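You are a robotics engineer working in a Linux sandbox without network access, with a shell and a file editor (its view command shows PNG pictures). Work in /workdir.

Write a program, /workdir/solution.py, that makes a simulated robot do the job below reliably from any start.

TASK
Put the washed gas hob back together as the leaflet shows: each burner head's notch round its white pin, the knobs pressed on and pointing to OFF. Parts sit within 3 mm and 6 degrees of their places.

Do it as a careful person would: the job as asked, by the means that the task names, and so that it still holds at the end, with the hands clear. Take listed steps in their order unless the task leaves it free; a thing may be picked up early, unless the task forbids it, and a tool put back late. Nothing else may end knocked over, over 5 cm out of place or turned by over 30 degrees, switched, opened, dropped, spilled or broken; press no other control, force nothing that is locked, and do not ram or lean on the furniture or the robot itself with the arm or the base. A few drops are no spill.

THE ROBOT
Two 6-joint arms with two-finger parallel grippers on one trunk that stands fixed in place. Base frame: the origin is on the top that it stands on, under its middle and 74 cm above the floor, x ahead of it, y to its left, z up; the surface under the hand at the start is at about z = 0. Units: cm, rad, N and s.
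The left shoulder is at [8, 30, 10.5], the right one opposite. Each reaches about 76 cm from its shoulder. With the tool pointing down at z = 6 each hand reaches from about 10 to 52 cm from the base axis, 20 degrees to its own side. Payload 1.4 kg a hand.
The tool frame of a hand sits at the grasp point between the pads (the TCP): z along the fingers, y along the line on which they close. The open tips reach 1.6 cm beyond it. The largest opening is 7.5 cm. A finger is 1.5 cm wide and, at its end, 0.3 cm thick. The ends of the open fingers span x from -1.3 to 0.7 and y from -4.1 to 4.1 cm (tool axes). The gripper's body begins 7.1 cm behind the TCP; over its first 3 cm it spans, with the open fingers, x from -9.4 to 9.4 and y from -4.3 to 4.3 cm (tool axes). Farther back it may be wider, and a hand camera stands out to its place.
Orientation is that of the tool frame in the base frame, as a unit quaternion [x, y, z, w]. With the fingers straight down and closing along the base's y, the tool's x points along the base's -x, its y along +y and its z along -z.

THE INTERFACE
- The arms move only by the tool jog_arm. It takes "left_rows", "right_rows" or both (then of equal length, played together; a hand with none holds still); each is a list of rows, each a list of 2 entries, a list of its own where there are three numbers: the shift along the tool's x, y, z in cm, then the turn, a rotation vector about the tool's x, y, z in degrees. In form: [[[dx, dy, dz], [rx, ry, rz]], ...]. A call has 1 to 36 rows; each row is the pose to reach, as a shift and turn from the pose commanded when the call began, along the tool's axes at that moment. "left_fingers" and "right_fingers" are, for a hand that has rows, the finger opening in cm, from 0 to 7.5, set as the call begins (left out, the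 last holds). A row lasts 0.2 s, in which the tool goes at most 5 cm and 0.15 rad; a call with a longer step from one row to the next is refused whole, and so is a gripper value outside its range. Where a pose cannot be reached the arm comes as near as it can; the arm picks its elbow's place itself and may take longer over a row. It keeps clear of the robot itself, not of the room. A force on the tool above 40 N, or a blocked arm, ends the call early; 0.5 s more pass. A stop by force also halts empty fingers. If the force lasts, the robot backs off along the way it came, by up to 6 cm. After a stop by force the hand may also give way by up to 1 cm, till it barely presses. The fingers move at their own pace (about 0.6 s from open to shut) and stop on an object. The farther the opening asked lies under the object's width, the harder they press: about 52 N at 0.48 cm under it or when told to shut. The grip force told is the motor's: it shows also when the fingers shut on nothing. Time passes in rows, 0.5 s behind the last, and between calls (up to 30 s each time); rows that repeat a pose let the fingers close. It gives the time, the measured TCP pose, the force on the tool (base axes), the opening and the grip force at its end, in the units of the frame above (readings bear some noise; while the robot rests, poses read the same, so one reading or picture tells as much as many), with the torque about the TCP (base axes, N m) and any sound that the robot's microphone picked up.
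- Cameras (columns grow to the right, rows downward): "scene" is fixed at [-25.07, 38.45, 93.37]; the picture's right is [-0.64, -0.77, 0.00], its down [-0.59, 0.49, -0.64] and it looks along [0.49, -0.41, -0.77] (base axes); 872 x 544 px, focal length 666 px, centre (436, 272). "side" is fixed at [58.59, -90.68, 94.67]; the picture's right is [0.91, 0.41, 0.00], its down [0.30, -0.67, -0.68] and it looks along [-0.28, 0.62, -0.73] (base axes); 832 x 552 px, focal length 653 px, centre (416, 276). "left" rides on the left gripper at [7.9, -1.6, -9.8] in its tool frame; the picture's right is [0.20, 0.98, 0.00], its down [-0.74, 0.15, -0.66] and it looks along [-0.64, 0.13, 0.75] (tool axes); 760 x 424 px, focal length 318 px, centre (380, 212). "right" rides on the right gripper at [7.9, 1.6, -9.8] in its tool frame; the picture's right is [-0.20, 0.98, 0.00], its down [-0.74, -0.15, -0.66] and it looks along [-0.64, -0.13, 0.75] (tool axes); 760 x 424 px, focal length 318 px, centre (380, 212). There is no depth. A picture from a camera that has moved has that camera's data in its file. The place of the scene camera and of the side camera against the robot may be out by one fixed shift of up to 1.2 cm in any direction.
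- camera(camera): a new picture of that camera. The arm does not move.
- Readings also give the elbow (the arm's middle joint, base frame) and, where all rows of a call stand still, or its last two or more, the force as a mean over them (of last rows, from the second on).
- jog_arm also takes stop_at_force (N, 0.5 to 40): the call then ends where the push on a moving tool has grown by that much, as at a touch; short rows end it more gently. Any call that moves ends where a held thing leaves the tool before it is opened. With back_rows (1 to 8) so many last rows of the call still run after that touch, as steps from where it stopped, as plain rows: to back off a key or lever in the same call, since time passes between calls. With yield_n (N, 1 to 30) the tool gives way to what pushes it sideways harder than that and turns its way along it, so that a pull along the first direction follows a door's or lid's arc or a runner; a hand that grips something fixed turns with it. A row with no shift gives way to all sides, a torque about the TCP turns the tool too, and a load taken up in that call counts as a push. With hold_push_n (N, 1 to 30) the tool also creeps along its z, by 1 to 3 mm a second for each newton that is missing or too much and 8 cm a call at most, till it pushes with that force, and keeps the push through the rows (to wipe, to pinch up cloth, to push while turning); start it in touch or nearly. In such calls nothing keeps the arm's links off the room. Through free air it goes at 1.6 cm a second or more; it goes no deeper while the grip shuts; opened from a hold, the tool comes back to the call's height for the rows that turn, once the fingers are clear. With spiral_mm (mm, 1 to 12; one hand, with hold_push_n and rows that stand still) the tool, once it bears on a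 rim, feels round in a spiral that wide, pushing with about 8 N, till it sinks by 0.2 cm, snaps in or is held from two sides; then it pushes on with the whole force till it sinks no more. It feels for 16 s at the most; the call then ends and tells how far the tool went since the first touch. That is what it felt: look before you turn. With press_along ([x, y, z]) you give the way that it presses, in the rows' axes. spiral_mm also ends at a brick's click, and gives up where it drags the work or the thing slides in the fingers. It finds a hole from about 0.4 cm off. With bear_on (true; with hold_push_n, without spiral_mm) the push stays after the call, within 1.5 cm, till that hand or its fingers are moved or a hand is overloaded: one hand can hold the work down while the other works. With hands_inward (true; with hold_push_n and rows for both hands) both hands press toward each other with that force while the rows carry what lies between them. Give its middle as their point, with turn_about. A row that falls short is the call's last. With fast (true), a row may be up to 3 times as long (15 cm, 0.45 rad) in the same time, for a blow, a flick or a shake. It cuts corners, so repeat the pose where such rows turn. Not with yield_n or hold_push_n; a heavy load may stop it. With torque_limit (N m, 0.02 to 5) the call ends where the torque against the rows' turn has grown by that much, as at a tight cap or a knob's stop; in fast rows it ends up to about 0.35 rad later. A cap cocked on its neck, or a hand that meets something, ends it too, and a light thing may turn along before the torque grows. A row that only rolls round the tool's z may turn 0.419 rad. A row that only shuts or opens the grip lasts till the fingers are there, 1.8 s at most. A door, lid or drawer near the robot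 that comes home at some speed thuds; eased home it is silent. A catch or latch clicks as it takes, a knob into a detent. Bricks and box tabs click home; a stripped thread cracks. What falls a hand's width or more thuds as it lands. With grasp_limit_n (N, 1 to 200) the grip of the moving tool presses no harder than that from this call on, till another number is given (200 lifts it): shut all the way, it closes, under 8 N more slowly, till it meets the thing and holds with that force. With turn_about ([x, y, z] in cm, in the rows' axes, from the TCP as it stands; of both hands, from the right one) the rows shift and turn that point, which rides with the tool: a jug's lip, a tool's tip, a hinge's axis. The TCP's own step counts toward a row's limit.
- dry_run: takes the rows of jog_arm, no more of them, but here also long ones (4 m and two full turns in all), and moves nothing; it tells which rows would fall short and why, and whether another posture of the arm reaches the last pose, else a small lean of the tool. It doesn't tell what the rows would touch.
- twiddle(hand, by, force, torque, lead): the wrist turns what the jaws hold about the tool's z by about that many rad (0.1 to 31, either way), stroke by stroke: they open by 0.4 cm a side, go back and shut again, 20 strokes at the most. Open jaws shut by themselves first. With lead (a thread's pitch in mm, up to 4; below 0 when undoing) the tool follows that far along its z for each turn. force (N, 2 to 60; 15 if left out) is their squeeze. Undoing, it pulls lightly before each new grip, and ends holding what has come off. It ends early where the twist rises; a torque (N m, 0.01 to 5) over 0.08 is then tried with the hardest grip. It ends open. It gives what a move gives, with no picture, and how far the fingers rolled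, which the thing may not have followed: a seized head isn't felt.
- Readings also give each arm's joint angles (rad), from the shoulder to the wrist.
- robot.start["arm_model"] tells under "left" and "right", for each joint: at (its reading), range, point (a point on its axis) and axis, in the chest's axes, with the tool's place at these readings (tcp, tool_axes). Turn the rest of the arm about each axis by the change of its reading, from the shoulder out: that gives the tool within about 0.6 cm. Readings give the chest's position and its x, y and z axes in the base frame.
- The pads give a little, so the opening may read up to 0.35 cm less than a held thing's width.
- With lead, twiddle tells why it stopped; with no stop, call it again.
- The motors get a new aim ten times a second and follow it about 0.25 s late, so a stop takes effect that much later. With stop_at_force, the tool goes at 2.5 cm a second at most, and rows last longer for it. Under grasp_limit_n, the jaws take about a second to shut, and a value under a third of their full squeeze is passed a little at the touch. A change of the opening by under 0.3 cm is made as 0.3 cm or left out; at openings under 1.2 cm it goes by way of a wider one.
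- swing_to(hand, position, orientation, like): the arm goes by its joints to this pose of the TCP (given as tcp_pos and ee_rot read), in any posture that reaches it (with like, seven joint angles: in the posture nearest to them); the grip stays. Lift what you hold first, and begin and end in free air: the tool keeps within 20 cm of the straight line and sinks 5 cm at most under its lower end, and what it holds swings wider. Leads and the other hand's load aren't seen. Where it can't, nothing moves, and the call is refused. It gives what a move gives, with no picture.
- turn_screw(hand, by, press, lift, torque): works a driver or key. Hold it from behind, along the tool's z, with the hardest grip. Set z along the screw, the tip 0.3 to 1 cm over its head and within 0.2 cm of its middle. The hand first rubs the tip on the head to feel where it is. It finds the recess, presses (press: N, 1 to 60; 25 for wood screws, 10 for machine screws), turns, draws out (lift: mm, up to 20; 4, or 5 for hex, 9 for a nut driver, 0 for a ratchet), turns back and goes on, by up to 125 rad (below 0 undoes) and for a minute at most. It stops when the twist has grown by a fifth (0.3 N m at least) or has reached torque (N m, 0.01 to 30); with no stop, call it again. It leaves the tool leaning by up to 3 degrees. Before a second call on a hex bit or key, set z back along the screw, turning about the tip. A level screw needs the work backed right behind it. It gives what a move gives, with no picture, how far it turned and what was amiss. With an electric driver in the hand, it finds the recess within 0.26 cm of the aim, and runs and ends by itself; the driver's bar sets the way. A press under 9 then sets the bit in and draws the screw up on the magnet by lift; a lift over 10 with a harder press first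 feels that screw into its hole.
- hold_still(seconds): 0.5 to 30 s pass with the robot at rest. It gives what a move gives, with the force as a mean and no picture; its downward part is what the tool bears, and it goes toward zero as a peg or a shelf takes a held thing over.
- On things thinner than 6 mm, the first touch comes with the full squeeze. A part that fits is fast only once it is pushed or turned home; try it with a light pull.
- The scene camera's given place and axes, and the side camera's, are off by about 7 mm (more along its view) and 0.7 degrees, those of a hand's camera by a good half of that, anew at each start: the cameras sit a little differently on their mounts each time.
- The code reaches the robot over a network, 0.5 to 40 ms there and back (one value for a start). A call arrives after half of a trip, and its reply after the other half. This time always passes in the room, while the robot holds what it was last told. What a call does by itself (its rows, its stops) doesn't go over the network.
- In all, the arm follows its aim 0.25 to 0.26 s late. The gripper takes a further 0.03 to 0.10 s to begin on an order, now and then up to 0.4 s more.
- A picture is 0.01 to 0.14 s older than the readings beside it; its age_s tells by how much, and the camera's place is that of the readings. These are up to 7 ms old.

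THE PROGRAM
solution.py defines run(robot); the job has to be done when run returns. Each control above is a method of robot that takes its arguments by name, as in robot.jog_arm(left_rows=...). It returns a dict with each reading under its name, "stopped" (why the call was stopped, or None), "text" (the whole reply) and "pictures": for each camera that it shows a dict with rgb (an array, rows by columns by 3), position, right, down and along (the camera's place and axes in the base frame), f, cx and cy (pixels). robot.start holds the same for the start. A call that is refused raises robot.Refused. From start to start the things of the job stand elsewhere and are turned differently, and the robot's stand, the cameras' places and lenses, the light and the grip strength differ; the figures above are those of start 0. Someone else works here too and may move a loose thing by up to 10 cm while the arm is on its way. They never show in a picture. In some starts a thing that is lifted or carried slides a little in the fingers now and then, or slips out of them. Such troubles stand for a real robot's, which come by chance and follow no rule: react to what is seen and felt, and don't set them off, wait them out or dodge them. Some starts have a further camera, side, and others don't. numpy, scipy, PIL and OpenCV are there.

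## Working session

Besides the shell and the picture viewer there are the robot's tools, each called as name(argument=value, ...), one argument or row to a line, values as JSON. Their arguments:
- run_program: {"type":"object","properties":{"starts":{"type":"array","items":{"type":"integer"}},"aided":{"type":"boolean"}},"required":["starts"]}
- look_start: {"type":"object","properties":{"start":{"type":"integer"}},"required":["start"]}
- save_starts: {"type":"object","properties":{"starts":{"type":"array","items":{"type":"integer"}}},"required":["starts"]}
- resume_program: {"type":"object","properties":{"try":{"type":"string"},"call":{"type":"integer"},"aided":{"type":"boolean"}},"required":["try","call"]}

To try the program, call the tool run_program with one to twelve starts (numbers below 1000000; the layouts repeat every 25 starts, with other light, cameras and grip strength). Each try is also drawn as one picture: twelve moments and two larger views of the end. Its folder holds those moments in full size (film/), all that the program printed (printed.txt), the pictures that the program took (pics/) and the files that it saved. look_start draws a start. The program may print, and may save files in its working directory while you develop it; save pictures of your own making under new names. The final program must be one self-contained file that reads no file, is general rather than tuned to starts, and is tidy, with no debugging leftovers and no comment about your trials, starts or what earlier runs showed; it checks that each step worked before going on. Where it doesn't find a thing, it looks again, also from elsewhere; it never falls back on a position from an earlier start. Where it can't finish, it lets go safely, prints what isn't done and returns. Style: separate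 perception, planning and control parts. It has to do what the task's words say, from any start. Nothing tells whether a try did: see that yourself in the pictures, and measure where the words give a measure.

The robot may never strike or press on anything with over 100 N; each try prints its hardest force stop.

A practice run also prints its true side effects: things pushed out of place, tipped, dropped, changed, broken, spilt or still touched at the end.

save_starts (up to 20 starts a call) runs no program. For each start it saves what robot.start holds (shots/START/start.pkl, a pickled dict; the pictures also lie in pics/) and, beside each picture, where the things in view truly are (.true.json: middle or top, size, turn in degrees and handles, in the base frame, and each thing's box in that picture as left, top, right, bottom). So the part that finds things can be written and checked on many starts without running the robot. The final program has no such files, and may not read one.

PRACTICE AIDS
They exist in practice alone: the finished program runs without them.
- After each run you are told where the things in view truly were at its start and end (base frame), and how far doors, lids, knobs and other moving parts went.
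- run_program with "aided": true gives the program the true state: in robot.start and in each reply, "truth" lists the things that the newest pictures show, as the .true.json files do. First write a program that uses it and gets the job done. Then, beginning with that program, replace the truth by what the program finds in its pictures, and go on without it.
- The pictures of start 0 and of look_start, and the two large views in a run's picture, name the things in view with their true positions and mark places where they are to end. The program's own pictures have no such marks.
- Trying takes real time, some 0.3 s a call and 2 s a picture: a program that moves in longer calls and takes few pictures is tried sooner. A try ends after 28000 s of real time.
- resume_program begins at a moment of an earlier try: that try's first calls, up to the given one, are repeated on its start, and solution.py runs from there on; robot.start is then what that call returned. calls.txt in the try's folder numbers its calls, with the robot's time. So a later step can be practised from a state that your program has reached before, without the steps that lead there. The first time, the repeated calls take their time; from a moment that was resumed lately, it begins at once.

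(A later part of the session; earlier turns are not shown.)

```bash
cd /workdir/dev; cat p3_fit.py p4_kin.py
```

```text
# ======================================================================================
# Perception: fitting shapes to pictures
# ======================================================================================


class View:
    """One picture. Poses called `seen` are in its camera's frame (right, down, along)."""

    def __init__(self, picture):
        self.owner, self.wobble = None, np.r_[[0.02] * 3, [rad(0.03)] * 3]
        self.rgb = np.asarray(picture["rgb"], np.float32)
        self.grey = 0.5 * (self.rgb[..., 1] + self.rgb[..., 2])
        self.f = float(picture["f"])
        self.centre = np.array([picture["cx"], picture["cy"]], float) - 0.5
        axes = np.c_[picture["right"], picture["down"], picture["along"]]
        self.told = pose(picture["position"], Rotation.from_matrix(axes).as_matrix())
        self.size = np.array(self.grey.shape[::-1])
        self.blockers = []

    def place(self, errors):
        """The camera's pose, given the errors of its owner."""
        return self.told @ from_twist(errors) if len(errors) else self.told

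    def pinned(self, camera):
        """The same view, with its camera's pose taken as known."""
        view = View.__new__(View)
        view.__dict__.update(self.__dict__, owner=None, told=camera, wobble=np.full(6, 1e-4))
        return view

    def pixels(self, points):
        return self.f * points[..., :2] / np.maximum(points[..., 2:], 1e-3) + self.centre

    def rays(self, pixels):
        return np.c_[(pixels - self.centre) / self.f, np.ones(len(pixels))]

    def inside(self, pixels, margin=2):
        return np.all((pixels > margin) & (pixels < self.size - 1 - margin), axis=-1)

    def read(self, pixels, image=None):
        grid = np.asarray(pixels, np.float32).reshape(len(pixels), -1, 2)
        image = self.grey if image is None else image
        values = cv2.remap(image, grid, None, cv2.INTER_LINEAR, borderMode=cv2.BORDER_REPLICATE)
        return values.reshape(pixels.shape[:-1] + image.shape[2:])

    def in_sight(self, points, others=()):
        """Which of these points are in the picture and hidden by nothing that is known."""
        clear = (points[:, 2] > 1) & self.inside(self.pixels(points))
        for shape, seen in list(self.blockers) + list(others):
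            if clear.any():
                clear[clear] = shape.entry(seen, np.zeros(3), points[clear]) > 0.999
        return clear


class Edges:
    """The edge samples of a shape that a view should show."""

    def __init__(self, view, shape, seen, others=(), tags=None):
        rows = shape.edges(inv(seen)[:3, 3])
        index = np.arange(len(rows))
        if tags is not None:
            index = index[np.isin(rows[:, 9], [i for i, tag in enumerate(shape.tags) if tag in tags])]
        points = apply(seen, rows[index, :3])
        index = index[shape.entry(seen, np.zeros(3), points) > 0.999]
        self.view, self.shape = view, shape
        self._take(rows, index, seen)
        if shape.dark and len(index):
            covered = [np.isfinite(shape.entry(seen, np.zeros(3), view.rays(self.at + s * self.normal), 0.0))
                       for s in (-2.0, 2.0)]
            outline = self.sign == 0
            sign = np.where(outline, covered[0].astype(int) - covered[1], self.sign)
            rows[index, 6:9] = (sign * self.turned)[:, None] * np.cross(rows[index, 3:6], self.sight)
            index = index[sign != 0]
            self._take(rows, index, seen)
        self.total = len(index)
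        points = apply(seen, self.points)
        clear = view.in_sight(points, others)
        for s in (-2.5, 2.5):
            beside = view.rays(self.at + s * self.normal) * points[:, 2:]
            clear &= view.in_sight(beside, others)
        self._take(rows, index[clear], seen)

    def _take(self, rows, index, seen):
        self.index, self.points, self.tag = index, rows[index, :3], rows[index, 9].astype(int)
        tangents, bright = rows[index, 3:6], rows[index, 6:9]
        self.at = self.project(seen)
        along = unit(self.view.pixels(apply(seen, self.points + 0.01 * tangents)) - self.at)
        self.normal = np.c_[along[:, 1], -along[:, 0]]
        self.sight = unit(self.points - inv(seen)[:3, 3])

        def side(direction):
            moved = self.view.pixels(apply(seen, self.points + 0.01 * direction)) - self.at
            return np.sign((moved * self.normal).sum(1).round(6))

        self.sign, self.turned = side(bright), side(np.cross(tangents, self.sight))

    def project(self, seen):
        return self.view.pixels(apply(seen, self.points))

    def measure(self, reach):
        """Finds for each sample the likeliest edge within `reach` pixels along its normal."""
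        count = len(self.at)
        self.found, self.strength = self.at.copy(), np.zeros(count)
        if not count:
            return self
        steps = np.arange(-reach - 1.5, reach + 1.6, 0.5)
        tangent = np.c_[-self.normal[:, 1], self.normal[:, 0]]
        line = self.at[:, None] + steps[:, None] * self.normal[:, None]
        profile = sum(self.view.read(line + s * tangent[:, None]) for s in (-1.2, -0.4, 0.4, 1.2)) / 4
        low, high, steps = profile[:, :-4], profile[:, 4:], steps[2:-2]
        slope = (high - low + profile[:, 3:-1] - profile[:, 1:-3]) / 2
        level = (high + low).mean(1, keepdims=True) / 2 + 30
        slope = np.where(self.sign[:, None] == 0, np.abs(slope), slope * self.sign[:, None]) / level
        left, mid, right = slope[:, :-2], slope[:, 1:-1], slope[:, 2:]
        peak = (mid >= left) & (mid > right) & (mid > 0.02)
        merit = peak * np.sqrt(np.abs(mid)) * np.exp(-0.5 * (steps[1:-1] / reach) ** 2)
        row, best = np.arange(count), merit.argmax(1)
        a, b, c = left[row, best], mid[row, best], right[row, best]
        offset = steps[1:-1][best] + 0.25 * np.clip((a - c) / (a - 2 * b + c - 1e-9), -1, 1)
        self.found = self.at + offset[:, None] * self.normal
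        self.strength = peak[row, best] * np.clip(b / 0.12, 0, 1)
        return self

    def misfit(self, seen):
        return ((self.project(seen) - self.found) * self.normal).sum(1)

    def agreement(self, tolerance=1.0):
        """Per sample, from 0 to 1: how well an edge lies where it should."""
        error = ((self.at - self.found) * self.normal).sum(1)
        return self.strength * np.exp(-0.5 * (error / tolerance) ** 2)


class Target:
    """A shape in a view, whose pose there is a function of the unknowns of a fit."""

    def __init__(self, view, shape, seen, others=None, tags=None):
        self.view, self.shape, self.seen, self.tags = view, shape, seen, tags
        self.others = others or (lambda x: ())

    def edges(self, x):
        return Edges(self.view, self.shape, self.seen(x), self.others(x), self.tags)


class Fit:
    """Adjusts unknowns, each zero give or take its `spread`, till the targets' edges lie on the pictures'."""

    NOISE = 0.7

    def __init__(self, targets, spread, start=None, reaches=(6, 4, 3, 2, 2)):
        prior = np.diag(1 / np.asarray(spread, float) ** 2)
        x = np.zeros(len(prior)) if start is None else np.array(start, float)
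        info = prior
        for reach in reaches:
            edges = [target.edges(x).measure(reach) for target in targets]
            for scale in (reach / 2, reach / 3, reach / 4):
                info, pull = prior.copy(), prior @ x
                for target, e in zip(targets, edges):
                    error = e.misfit(target.seen(x))
                    slopes = np.array([e.misfit(target.seen(x + h)) - error for h in 1e-4 * np.eye(len(x))]) / 1e-4
                    weight = e.strength / (1 + (error / scale) ** 2) ** 2 / max(self.NOISE, reach / 3) ** 2
                    info += (slopes * weight) @ slopes.T
                    pull += (slopes * weight) @ error
                x = x - np.linalg.solve(info, pull)
        self.x, self.covariance = x, np.linalg.inv(info)
        self.edges = [target.edges(x).measure(2) for target in targets]
        agreement = np.concatenate([e.agreement() for e in self.edges])
        self.count = len(agreement)
        self.shown = self.count / max(1, sum(e.total for e in self.edges))
        self.score = agreement.sum() / (self.count + 3)

    def merit(self):
        return self.score - 0.002 * self.x @ self.x


def best_shift(edges, reach, slack=2.5):
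    """The shift in the picture, of up to `reach` pixels, that lays the most samples on edges like theirs."""
    view, reach = edges[0].view, int(reach)
    at, normal, sign = (np.concatenate([getattr(e, name) for e in edges]) for name in ("at", "normal", "sign"))
    smooth = cv2.GaussianBlur(view.grey, (0, 0), 1.0)
    level = cv2.blur(view.grey, (9, 9)) + 30
    gx, gy = (cv2.Sobel(smooth, cv2.CV_32F, *d, ksize=3) / (4 * level) for d in ((1, 0), (0, 1)))
    size = np.hypot(gx, gy) + 1e-6
    total = np.zeros((2 * reach + 1,) * 2, np.float32)
    heading = np.arctan2(normal[:, 1], normal[:, 0]) + np.pi * (sign < 0)
    sector = np.round(heading / (np.pi / 8)).astype(int) % np.where(sign == 0, 8, 16) + 16 * (sign == 0)
    spot = cv2.getStructuringElement(cv2.MORPH_ELLIPSE, (2 * int(slack) + 1,) * 2)
    for k in np.unique(sector):
        facing = (gx * np.cos(k * np.pi / 8) + gy * np.sin(k * np.pi / 8)) / size
        facing = np.abs(facing) if k >= 16 else np.maximum(facing, 0)
        layer = cv2.dilate((facing ** 8 * np.minimum(size / 0.12, 1)).astype(np.float32), spot)
        layer = np.pad(cv2.GaussianBlur(layer, (0, 0), slack / 2), reach)
        for u, v in np.round(at[sector == k]).astype(int):
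            total += layer[v:v + 2 * reach + 1, u:u + 2 * reach + 1]
    v, u = np.mgrid[-reach:reach + 1, -reach:reach + 1]
    total *= 1 - 0.15 * (u * u + v * v) / reach ** 2
    best = total.argmax()
    return np.array([u.flat[best], v.flat[best]], float)


# ======================================================================================
# The arms' kinematics
# ======================================================================================

DOWN = np.diag([-1.0, 1.0, -1.0])


def turns(axis, angles):
    """Rotation matrices about a coordinate axis, one for each angle."""
    angles = np.asarray(angles, float)
    i, j = (axis + 1) % 3, (axis + 2) % 3
    R = np.zeros(angles.shape + (3, 3))
    R[..., axis, axis] = 1
    R[..., i, i] = R[..., j, j] = np.cos(angles)
    R[..., j, i] = np.sin(angles)
    R[..., i, j] = -R[..., j, i]
    return R


def poses(positions, rotations):
    T = np.zeros(np.broadcast_shapes(positions.shape[:-1], rotations.shape[:-2]) + (4, 4))
    T[..., :3, :3], T[..., :3, 3], T[..., 3, 3] = rotations, positions, 1
    return T


def tool_axes(heading, lean):
    """The fingers point down and lean towards `heading`; the camera is on the other side."""
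    return turns(2, heading) @ turns(1, -np.asarray(lean)) @ DOWN


class Arm:
    """Joints, in this order: azimuth, shoulder, elbow, wrist pitch, wrist yaw, roll. All methods take arrays."""

    SHOULDER, UPPER, FORE, WRIST, HAND = (2.0, 0, 10.5), (0, 0, 26.4), (24.5, 0, 6.0), (7.4, 0, 0), (4.4, 0, 16.63)
    TOOL = np.array([[0.0, 0, 1], [0, 1, 0], [-1, 0, 0]])
    HAND_RODS = [((-2, 0, -12), (9, 0, -12.5), 3.6), ((-4, -4, -8.5), (-4, 4, -8.5), 4.5),
                 ((-2.5, 4, -5), (0, 3.9, 0), 2.2), ((-2.5, -4, -5), (0, -3.9, 0), 2.2)]
    READINGS = [0, 1, 3, 4, 5, 6]
    ZERO = np.array([0, 0, np.pi / 2, 0, np.pi / 2, 0])

    def __init__(self, start, side):
        model = start["arm_model"][side]
        self.base = np.r_[np.add(model["point"][0], start["chest position"])[:2].round(1), 0]
        self.offsets = np.zeros(6)
        mirror = np.sign(model["axis"][0][2])
        self.signs = np.array([mirror, 1, 1, 1, -mirror, mirror])
        ends = (np.array(model["range"])[self.READINGS].T - self.ZERO) * self.signs
        self.low, self.high = ends.min(0), ends.max(0)

    def erring(self, errors):
        """The arm as it truly is, given the errors of its six joints and of its place."""
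        arm = copy.copy(self)
        arm.offsets, arm.base = errors[:6], self.base + errors[6:]
        return arm

    def joints(self, reading):
        return (np.array(reading)[self.READINGS] - self.ZERO) * self.signs

    def reading(self, q):
        return np.insert(q * self.signs + self.ZERO, 2, 0.0)

    def chain(self, q):
        """The tool's pose, the joints' places from shoulder to wrist, and the axes of the wrist's link."""
        q = np.asarray(q, float) + self.offsets
        R = turns(2, q[..., 0])
        places = [self.base + R @ self.SHOULDER]
        for i, link in ((1, self.UPPER), (2, self.FORE), (3, self.WRIST)):
            R = R @ turns(1, q[..., i])
            places.append(places[-1] + R @ link)
        axes = R @ turns(2, q[..., 4]) @ turns(0, q[..., 5]) @ self.TOOL
        return poses(places[-1] + axes @ self.HAND, axes), places, R

    def tool(self, q):
        return self.chain(q)[0]

    def bend(self, out, up):
        """Shoulder and elbow that put the forearm's end so far from the shoulder, and the stretch then left."""
        upper, fore, span = self.UPPER[2], np.hypot(self.FORE[0], self.FORE[2]), np.hypot(out, up)
        bend = np.arccos(np.clip((span ** 2 - upper ** 2 - fore ** 2) / (2 * upper * fore), -1, 1))
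        shoulder = np.arctan2(out, up) - np.arctan2(fore * np.sin(bend), upper + fore * np.cos(bend))
        return shoulder, bend - np.arctan2(self.FORE[0], self.FORE[2]), upper + fore - span

    def solve(self, T):
        """The joints for tool poses, and by how many cm the arm could still stretch (below 0: out of reach)."""
        wrist = T[..., :3, 3] - T[..., :3, :3] @ self.HAND - self.base
        azimuth = np.arctan2(wrist[..., 1], wrist[..., 0])
        local = turns(2, -azimuth) @ T[..., :3, :3] @ self.TOOL.T
        pitch = wrap(np.arctan2(-local[..., 2, 0], local[..., 0, 0]) - np.pi / 2) + np.pi / 2
        yaw = np.arcsin(np.clip(local[..., 1, 0], -1, 1))
        roll = np.arctan2(-local[..., 1, 2], local[..., 1, 1])
        shoulder, elbow, stretch = self.bend(norm(wrist[..., :2]) - self.WRIST[0] * np.cos(pitch) - self.SHOULDER[0],
                                             wrist[..., 2] + self.WRIST[0] * np.sin(pitch) - self.SHOULDER[2])
        return np.stack([azimuth, shoulder, elbow, pitch - shoulder - elbow, yaw, roll], -1) - self.offsets, stretch

    def room(self, q):
        """How far the joints are from the nearest end of a range."""
        return np.minimum(q - self.low, self.high - q).min(-1)

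    def links(self, q):
        """The arm down to the gripper's body, as rods: (one end, other end, radius)."""
        T, (shoulder, elbow, fore, wrist), axes = self.chain(q)
        bend = elbow + turns(2, q[..., 0]) @ turns(1, q[..., 1] + q[..., 2]) @ (3.0, 0, 5.0)
        palm = T[..., :3, 3] + T[..., :3, :3] @ (-4.4, 0, -11.5)
        return [(shoulder, elbow, 3.9), (elbow, bend, 5.0), (bend, fore, 3.9), (fore, wrist, 4.6),
                (wrist, wrist + axes @ (0, 0, 5.5), 3.9), (wrist, palm, 4.8)]

    def body(self, q, whole=True):
        """The arm as it hides things and stands in the way; if not whole, then only up to the elbow."""
        rods = [(self.base + 3 * UP, self.base + 9 * UP, 4.8)] + self.links(q)
        rods += [(*apply(self.tool(q), ends), radius) for *ends, radius in self.HAND_RODS]
        plate = Block.box((-3.9, 3.9), (-10.2, 10.2), (0, 0.6), pose(self.base))
        return Shape([plate] + [Rod(*rod) for rod in (rods if whole else rods[:2])])
```

```bash
cd /workdir/dev; cat p5_map.py p6_scene.py
```

```text
# ======================================================================================
# Perception: where the things are, and how the cameras and arms err
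# ======================================================================================

SHARP = 11  # pixels to the cm from which a head's notch and slots can be told apart


class Estimate:
    """A Kalman filter. Each owner (a thing, an arm or a fixed camera) has some numbers in it."""

    def __init__(self):
        self.mean, self.covariance, self.owners = np.zeros(0), np.zeros((0, 0)), []

    def index(self, owner):
        return np.flatnonzero([other == owner for other in self.owners])

    def of(self, owner):
        return self.mean[self.index(owner)]

    def forget(self, owner):
        keep = np.array([other != owner for other in self.owners], bool)
        self.mean, self.covariance = self.mean[keep], self.covariance[np.ix_(keep, keep)]
        self.owners = [other for other in self.owners if other != owner]

    def enter(self, owner, mean, spread):
        self.forget(owner)
        self.mean = np.r_[self.mean, mean]
        self.covariance = block_diag(self.covariance, np.diag(np.square(spread)))
        self.owners += [owner] * len(spread)


class Thing:
    """The hob or a part. Its numbers in the estimate are x, y, z, two tilts and the yaw."""

    def __init__(self, estimate, kind):
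        self.estimate, self.kind, self.shape = estimate, kind, kind.shape
        self.merit, self.examined = 0.0, False

    @staticmethod
    def place(v):
        return pose(v[:3], turn((v[3], v[4], 0)) @ turn((0, 0, v[5])))

    @property
    def pose(self):
        return self.place(self.estimate.of(self))

    def guess(self, T, across, yaw=rad(10), height=0.02, tilt=rad(0.2)):
        """Forgets what was known of its place: it is at T, give or take these spreads."""
        lean = turn_vector(T[:3, :3] @ turn((0, 0, -yaw_of(T))))
        self.estimate.enter(self, np.r_[T[:3, 3], lean[:2], yaw_of(T)],
                            [across, across, height, tilt, tilt, yaw if self.kind.period else 1e-3])
        return self


class Sighting:
    """A thing fitted to a view, within what the estimate allows.

    `riders` are shapes fixed to the thing, each with its pose on it; they are fitted along with it.
    `hiding` are shapes that may stand in the way, each with its pose in the camera's frame.
    """

    GOOD = 0.74

    def __init__(self, view, thing, riders=(), hiding=(), tags=None, search=True):
        self.view, self.thing, estimate = view, thing, thing.estimate
        camera, own = estimate.index(view.owner), estimate.index(thing)
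        self.index = np.r_[camera, own]
        mean = np.r_[estimate.mean[self.index], np.zeros(6)]

        def seen(v):
            return inv(view.place(v[:len(camera)]) @ from_twist(v[-6:])) @ thing.place(v[len(camera):-6])

        expected = seen(mean)
        slopes = np.array([twist(inv(expected) @ seen(mean + h)) for h in 1e-5 * np.eye(len(mean))]).T / 1e-5
        prior = block_diag(estimate.covariance[np.ix_(self.index, self.index)], np.diag(view.wobble ** 2))
        self.slopes, self.root = slopes[:, :-6], np.linalg.cholesky(slopes @ prior @ slopes.T)
        self.at = lambda x: expected @ from_twist(self.root @ x)
        group = [(thing.shape, np.eye(4))] + list(riders)
        self.targets = [self._target(member, group, list(hiding), tags) for member in group]
        self.fit = self._search() if search else Fit(self.targets, np.ones(6))
        self.seen, self.score, self.shown = self.at(self.fit.x), self.fit.score, self.fit.shown
        self.surprise = norm(self.fit.x)

    def _target(self, member, group, hiding, tags):
        def others(x):
            return [(other[0], self.at(x) @ other[1]) for other in group if other is not member] + hiding

        return Target(self.view, member[0], lambda x: self.at(x) @ member[1], others, tags)

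    def _search(self):
        """Fits from the expected pose and then from others, each first shifted about in the picture."""
        draws, fits = np.random.default_rng(0).normal(size=(12, 6)), []
        for start in np.r_[np.zeros((1, 6)), draws]:
            edges = [target.edges(start) for target in self.targets]
            if sum(len(e.at) for e in edges) < 8:
                return Fit(self.targets, np.ones(6), start, reaches=(2,)) if not fits else max(fits, key=Fit.merit)
            at = [np.concatenate([e.project(target.seen(start + h)) for target, e in zip(self.targets, edges)])
                  for h in np.r_[np.zeros((1, 6)), 0.01 * np.eye(6)]]
            moves = (np.array(at[1:]) - at[0]) / 0.01
            shifts = moves.mean(1)
            warp = np.sqrt(np.square(moves - shifts[:, None]).sum((0, 2)).mean())
            shift = best_shift(edges, np.clip(3 * np.linalg.norm(shifts, 2), 4, 90) + norm(start @ shifts))
            start = start + shifts @ np.linalg.solve(shifts.T @ shifts + np.eye(2), shift)
            fits.append(Fit(self.targets, np.ones(6), start, (9, 6, 4, 3, 2, 2) if warp > 3 else (5, 3, 2, 2)))
            if fits[-1].score > self.GOOD or len(fits) > warp:
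                break
        return max(fits, key=Fit.merit)

    def agreement(self, *tags):
        """How well the thing's edges of these tags are borne out."""
        edges, names = self.fit.edges[0], self.thing.shape.tags
        chosen = np.isin(edges.tag, [i for i, name in enumerate(names) if name in tags])
        return edges.agreement()[chosen].sum() / (chosen.sum() + 1)

    def merit(self):
        return self.score + self.agreement("mark", "notch") / 4

    def accept(self):
        """Lets the estimate learn from this sighting."""
        estimate = self.thing.estimate
        gain = np.linalg.solve(self.root, self.slopes @ estimate.covariance[self.index]).T
        estimate.mean = estimate.mean + gain @ self.fit.x
        estimate.covariance = estimate.covariance + gain @ (self.fit.covariance - np.eye(6)) @ gain.T

    @property
    def resolution(self):
        """Pixels to the cm."""
        return self.view.f / self.seen[2, 3]

    def tone(self):
        """The colour of the thing's top, as a share of that of its surroundings."""
        kind, around = self.thing.kind, np.linspace(0, 2 * np.pi, 40, endpoint=False)
        radius, z = kind.face
        colours = []
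        for r, height in ((radius, z), (kind.radius + 1.6, 0)):
            points = apply(self.seen, np.c_[r * np.cos(around), r * np.sin(around), 0 * around + height])
            points = points[self.view.in_sight(points)]
            if not len(points):
                return np.ones(3)
            colours.append(np.median(self.view.read(self.view.pixels(points), self.view.rgb), axis=0) + 1)
        return colours[0] / colours[1]

    @property
    def pose(self):
        """The thing's pose as this camera has it; the arm that took the picture errs alike nearby."""
        return self.view.place(self.thing.estimate.of(self.view.owner)) @ self.seen


class Plan:
    """A view laid flat on level planes, to search them for outlines."""

    def __init__(self, view, camera, cell, reach=85):
        self.view, self.camera, self.cell = view, camera, cell
        xs, ys = np.arange(-30, reach, 2.0), np.arange(-reach - 20, reach + 21, 2.0)
        coarse = np.stack(np.meshgrid(xs, ys, [2.0], indexing="ij"), -1)[:, :, 0]
        sight = coarse - camera[:3, 3]
        usable = view.in_sight(apply(inv(camera), coarse.reshape(-1, 3))).reshape(coarse.shape[:2])
        usable &= -sight[..., 2] > 0.28 * norm(sight)
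        self.grid = np.zeros((0, 0, 2))
        if usable.any():
            low, high = coarse[usable].min(0)[:2] - 8, coarse[usable].max(0)[:2] + 8
            self.grid = np.stack(np.meshgrid(*(np.arange(a, b, cell) for a, b in zip(low, high)), indexing="ij"), -1)
            self.grid = self.grid.astype(np.float32)
            blur = 0.35 * cell * view.f / np.quantile(norm(sight[usable]), 0.2)
            self.image = cv2.GaussianBlur(np.log(view.grey + 30), (0, 0), max(blur, 0.4))

    def edges(self, z, faint):
        """Direction towards the brighter side, and strength from 0 to 1, of the edges on the plane at z."""
        points = apply(inv(self.camera), np.dstack([self.grid, np.full(self.grid.shape[:2], z)]))
        pixels = self.view.pixels(points)
        level = cv2.GaussianBlur(self.view.read(pixels, self.image), (0, 0), 0.6)
        gx, gy = (cv2.Sobel(level, cv2.CV_32F, *d, ksize=3) / 4 for d in ((0, 1), (1, 0)))
        size = np.hypot(gx, gy) + 1e-6
        return gx / size, gy / size, np.minimum(size / faint, 1) * (self.view.inside(pixels) & (points[..., 2] > 1))

    @staticmethod
    def facing(edges, angle, signed):
        gx, gy, strength = edges
        match = gx * np.float32(np.cos(angle)) + gy * np.float32(np.sin(angle))
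        match = np.square(np.square(np.square(np.maximum(match, 0) if signed else match)))
        return cv2.dilate((match * strength).astype(np.float32), cv2.getStructuringElement(cv2.MORPH_CROSS, (3, 3)))

    def fetch(self, layer, offset):
        """For each cell, the layer's value at that offset from it."""
        i, j = np.round(np.divide(offset, self.cell))
        return cv2.warpAffine(layer, np.float32([[1, 0, -j], [0, 1, -i]]), layer.shape[::-1], flags=cv2.INTER_NEAREST)

    def circles(self, circles, signed, level=0.0):
        """For each cell, how well it is the middle of circles (radius, z of near half, z of far half, bright side)."""
        total, count = 0, 24
        away = self.grid - self.camera[:2, 3].astype(np.float32)
        for radius, near, far, bright in circles:
            edges = [self.edges(level + z, 0.2 if signed else 0.1) for z in (near, far)]
            for a in np.arange(count) * 2 * np.pi / count:
                out = np.array([np.cos(a), np.sin(a)], np.float32)
                halves = [self.fetch(self.facing(e, a + np.pi * (bright < 0), signed), radius * out) for e in edges]
                total = total + np.where(away @ out < -radius, *halves)
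        return total / (count * len(circles))

    def peaks(self, scores, least, most):
        top = (scores >= cv2.dilate(scores, np.ones((11, 11), np.uint8))) & (scores > least)
        found = sorted(zip(scores[top].tolist(), self.grid[top].tolist()), reverse=True)
        return found[:most]

    def hobs(self):
        """The likeliest poses of the hob, the best first."""
        if not self.grid.size:
            return []
        edges = self.edges(HOB_TOP, 0.1)
        burners = [self.circles([(FLANGE - 0.05, 0, 0.4, 1), (1.9 if size == "large" else 1.3, CUP_TOP, CUP_TOP, 1),
                                 (1.4 if size == "large" else 0.8, CUP_TOP, CUP_TOP, 1)], False, HOB_TOP) for size in BURNERS]
        found = []
        for yaw in rad(np.arange(-90, 91, 2.0)):
            axes, total = turn((0, 0, yaw))[:2, :2], 0
            for k in (0, 1):
                layer = self.facing(edges, yaw + k * np.pi / 2, False)
                along = np.linspace(-0.95, 0.95, 16)[:, None] * HOB_HALF[1 - k] * axes[:, 1 - k]
                side = sum(self.fetch(layer, offset) for offset in along) / 16
                total = total + sum(self.fetch(side, sign * HOB_HALF[k] * axes[:, k]) for sign in (1, -1))
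            total = total + 2 * sum(self.fetch(layer, axes @ at) for layer, at in zip(burners, BURNERS.values()))
            found += [(score, *at, yaw) for score, at in self.peaks(total, 1.0, 2)]
        distinct = []
        for _, x, y, yaw in sorted(found, reverse=True):
            if all(np.hypot(x - T[0, 3], y - T[1, 3]) + 20 * abs(yaw - yaw_of(T)) > 3 for T in distinct):
                distinct.append(flat(x, y, HOB_TOP, yaw))
        return distinct[:5]


def likely_turns(view, kind, seen, hiding=()):
    """The turns about its own axis that lay a part's details best on the picture."""
    step = rad({"head": 2, "support": 5, "knob": 10}[kind.family])
    angles = np.arange(0, kind.period - 1e-6, step)
    scores = []
    for angle in angles:
        agreement = Edges(view, kind.shape, seen @ flat(0, 0, 0, angle), hiding, TURNED_TAGS).measure(3).agreement(1.5)
        scores.append(agreement.sum() / (len(agreement) + 3))
    scores = np.array(scores)
    peaks = np.flatnonzero((scores >= np.roll(scores, 1)) & (scores >= np.roll(scores, -1)))
    return angles[peaks[np.argsort(-scores[peaks])[:3]]]


def examine(view, thing, T, hiding=(), **spreads):
    """Fits a part that is about at T and turned anyhow. Returns the sighting that its guess is left at."""
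    kind = thing.kind
    sighting = Sighting(view, thing.guess(T, 3.0, **spreads), hiding=hiding, tags=ROUND_TAGS, search=False)
    if not kind.period or sighting.score < 0.3 or kind.family == "head" and sighting.resolution < SHARP:
        return sighting
    options = [sighting.pose @ flat(0, 0, 0, angle) for angle in likely_turns(view, kind, sighting.seen, hiding)]
    trials = [Sighting(view, thing.guess(option, 3.0, **spreads), hiding=hiding, search=False) for option in options]
    best = int(np.argmax([trial.merit() for trial in trials]))
    thing.guess(options[best], 3.0, **spreads)
    return trials[best]


class HandView(View):
    """A picture of a hand's camera, which is placed by the arm's joints."""

    def __init__(self, picture, hand):
        super().__init__(picture)
        self.owner, self.wobble = hand.side, np.r_[[0.08] * 3, [rad(0.25)] * 3]
        self.arm, self.q, self.mount, self.opening = hand.nominal, hand.q, hand.mount, hand.opening

    def place(self, errors):
        return self.arm.erring(errors).tool(self.q) @ self.mount

    def fingers(self, mount):
        return [(shape, inv(mount) @ pose((0, sign * self.opening / 2, 0))) for sign, shape in FINGERS.items()]


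def fit_mount(views):
    """Where a hand's camera truly sits in the tool's frame, from the outlines of the fingers; None if they don't show."""
    told = views[0].mount

    def target(view, k):
        return Target(view.pinned(told), view.fingers(told)[k][0], lambda x: view.fingers(told @ from_twist(x))[k][1])

    targets = [target(view, k) for view in views for k in (0, 1)]
    for each in targets:
        each.view.blockers = []
    fits = [Fit(targets, [0.4] * 3 + [rad(0.3)] * 3, (*start, 0, 0, 0, 0), (10, 6, 3, 2, 2))
            for start in itertools.product((-0.4, 0, 0.4), repeat=2)]
    best = max(fits, key=lambda fit: fit.score)
    return told @ from_twist(best.x) if best.score > 0.6 else None


def measure(view, kind, expected, across, tilt, yaw, hiding=()):
    """Fits a part that is about at `expected` in the camera's frame, give or take these spreads."""
    pinned, turned = view.pinned(inv(expected)), (0, 1, -1) if kind.family == "head" else (0,)
    pitch = kind.shape.slots[1] - kind.shape.slots[0] if kind.family == "head" else 0
    trials = [Sighting(pinned, Thing(Estimate(), kind).guess(flat(0, 0, 0, k * pitch), across, yaw, across, tilt), hiding=hiding)
              for k in turned]
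    return max(trials, key=Sighting.merit)


def plausible(sighting):
    """Whether what was fitted looks like that kind of part, in outline and in colour."""
    kind, tone = sighting.thing.kind, sighting.tone()
    low, high = {"head": (0.42, 1.5), "ring": (0, 0.8)}.get(kind.family, (0, 0.55))
    return (sighting.score > 0.66 and sighting.shown > 0.4 and low < tone.mean() < high and tone.max() < 1.4 * tone.min()
            and (kind is not KNOB or sighting.agreement("mark") > 0.3))


class Scene:
    """All that is known of the table: the hob, the parts that lie about and the parts that are in place."""

    def __init__(self):
        self.estimate, self.hands = Estimate(), {}
        self.hob, self.loose, self.placed = None, [], []

    def add_hand(self, hand):
        self.hands[hand.side] = hand
        self.estimate.enter(hand.side, np.zeros(9), np.r_[rad([0.6, 0.8, 0.8, 3, 2.5, 2.5]), 1.2, 1.0, 0.4])

    def arm(self, hand):
        return hand.nominal.erring(self.estimate.of(hand.side))

    def camera(self, view):
        return view.place(self.estimate.of(view.owner))

    def view(self, name, picture):
        if name in self.hands:
            view = HandView(picture, self.hands[name])
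            view.blockers = view.fingers(view.mount) + [(PALM, inv(view.mount))]
        else:
            view = View(picture)
            view.owner = name
            if not len(self.estimate.index(name)):
                self.estimate.enter(name, np.zeros(6), [0.9, 0.9, 1.1] + [rad(0.6)] * 3)
        world = inv(self.camera(view))
        view.blockers += [(MAST, world)]
        view.blockers += [(self.arm(hand).body(hand.q, whole=side != name), world) for side, hand in self.hands.items()]
        return view

    def things(self, without=None):
        """The shapes on the table with their poses."""
        things = [(part.shape, part.pose) for part in self.loose if part is not without]
        if self.hob and without is not self.hob:
            things += [(HOB.shape, self.hob.pose)] + [(shape, self.hob.pose @ T) for shape, T in self.placed]
        return things

    def hiding(self, view, without=None):
        """What may hide something in a view, with poses in the camera's frame."""
        world, hand = inv(self.camera(view)), self.hands.get(view.owner)
        things = [(shape, world @ T) for shape, T in self.things(without)]
        return things + ([(hand.load.shape, inv(view.mount) @ hand.held)] if hand and hand.load else [])

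    def find_hob(self, view):
        for T in Plan(view, self.camera(view), 0.4).hobs():
            hob = Thing(self.estimate, HOB).guess(T, 3.0, rad(4))
            sighting = Sighting(view, hob, search=view.owner in self.hands)
            if sighting.score > 0.68 and sighting.shown > 0.4 and sighting.agreement("cup") > 0.6:
                sighting.accept()
                self.hob = hob
                return
            self.estimate.forget(hob)

    def sight_hob(self, view, hiding=()):
        """Finds the hob in a view, learning from it how that camera errs. None if it doesn't show well."""
        sighting = Sighting(view, self.hob, self.placed, self.hiding(view, self.hob) + list(hiding))
        if sighting.score < 0.58 or sighting.fit.count < 50 or sighting.surprise > 7:
            return None
        sighting.accept()
        return sighting

    def on_table(self, points):
        """Which of these points are where a loose part can lie: not under the hob, in the leaflet or beyond the wall."""
        x, y, _ = apply(inv(self.hob.pose), points).T
        return (x < WALL_AT - 1) & ((x < -HOB_HALF[0] - 1) | (np.abs(y) > HOB_HALF[1] + 1))

    def search(self, view, kinds):
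        """Looks for parts of these kinds all over a view and adds them to the loose ones."""
        camera = self.camera(view)
        plan, hiding = Plan(view, camera, 0.25), self.hiding(view)[len(self.loose):]
        for kind in kinds if plan.grid.size else ():
            peaks = plan.peaks(plan.circles(kind.circles, kind.shape.dark), 0.55, 40)
            spots = np.array([(*at, kind.height / 2) for _, at in peaks]).reshape(-1, 3)
            for at in spots[self.on_table(spots) & view.in_sight(apply(inv(camera), spots), hiding)][:5]:
                part = Thing(self.estimate, kind)
                sighting = examine(view, part, flat(*at[:2]), hiding)
                self.estimate.forget(part)
                if plausible(sighting):
                    self._note(part, sighting)

    def _note(self, part, sighting):
        """Keeps a find, unless a better one has its place."""
        T = sighting.pose
        part.merit = sighting.score * min(1, sighting.shown / 0.8) ** 0.5 - 0.5 / sighting.resolution
        rivals = [other for other in self.loose
                  if norm((other.pose - T)[:2, 3]) < 0.7 * (other.kind.radius + part.kind.radius)]
        if all(part.merit > other.merit for other in rivals):
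            for other in rivals:
                self.remove(other)
            self.loose.append(part.guess(flat(*T[:2, 3], 0, yaw_of(T)), 1.0))

    def remove(self, part):
        self.loose.remove(part)
        self.estimate.forget(part)

    def parts(self, kind, merit=0.0):
        return sorted((part for part in self.loose if part.kind is kind and part.merit > merit), key=lambda part: -part.merit)

    def sight_part(self, view, part):
        """Finds a loose part from close by, where it was or near it. None if it isn't there."""
        hiding, before = self.hiding(view, part), part.pose
        sighting = Sighting(view, part, hiding=hiding) if part.examined else None
        if not (sighting and plausible(sighting) and sighting.surprise < 4.5):
            sighting = Sighting(view, part.guess(before, 1.0), hiding=hiding, tags=ROUND_TAGS)
            sighting = examine(view, part, flat(*sighting.pose[:2, 3]), hiding)
            if not plausible(sighting):
                part.guess(before, 1.0)
                return None
        sighting.accept()
        part.merit, part.examined = max(part.merit, sighting.score), part.examined or sighting.resolution >= SHARP
        return sighting

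    def sight_load(self, view):
        """The pose in the tool's frame of the part that the view's hand holds, or None if it isn't there."""
        hand = self.hands[view.owner]
        for across, angle in ((0.15, rad(2.5)), (0.5, rad(12))):
            sighting = measure(view, hand.load, inv(view.mount) @ hand.held, across, angle, angle)
            if sighting.score > 0.62:
                return view.mount @ sighting.seen
        return None

    def is_bare(self, view, at, radius):
        """Whether the view shows bare table all over this circle; None if it doesn't show the circle."""
        grid = np.stack(np.meshgrid(*[np.arange(-radius, radius, 0.4)] * 2, [0.0]), -1)[:, :, 0]
        within = norm(grid) < radius
        points = apply(inv(self.camera(view)), grid + (*at[:2], 0))
        if view.in_sight(points[within], self.hiding(view)).mean() < 0.97 or view.f / points[..., 2].max() < 3:
            return None
        colours = np.log(view.read(view.pixels(points), view.rgb) + 30)
        detail = cv2.GaussianBlur(colours, (0, 0), 0.8) - cv2.GaussianBlur(colours, (0, 0), 3)
        return np.abs(detail[within]).max() < 0.1 and np.ptp(np.median(colours[within], axis=0)) < 0.35
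```

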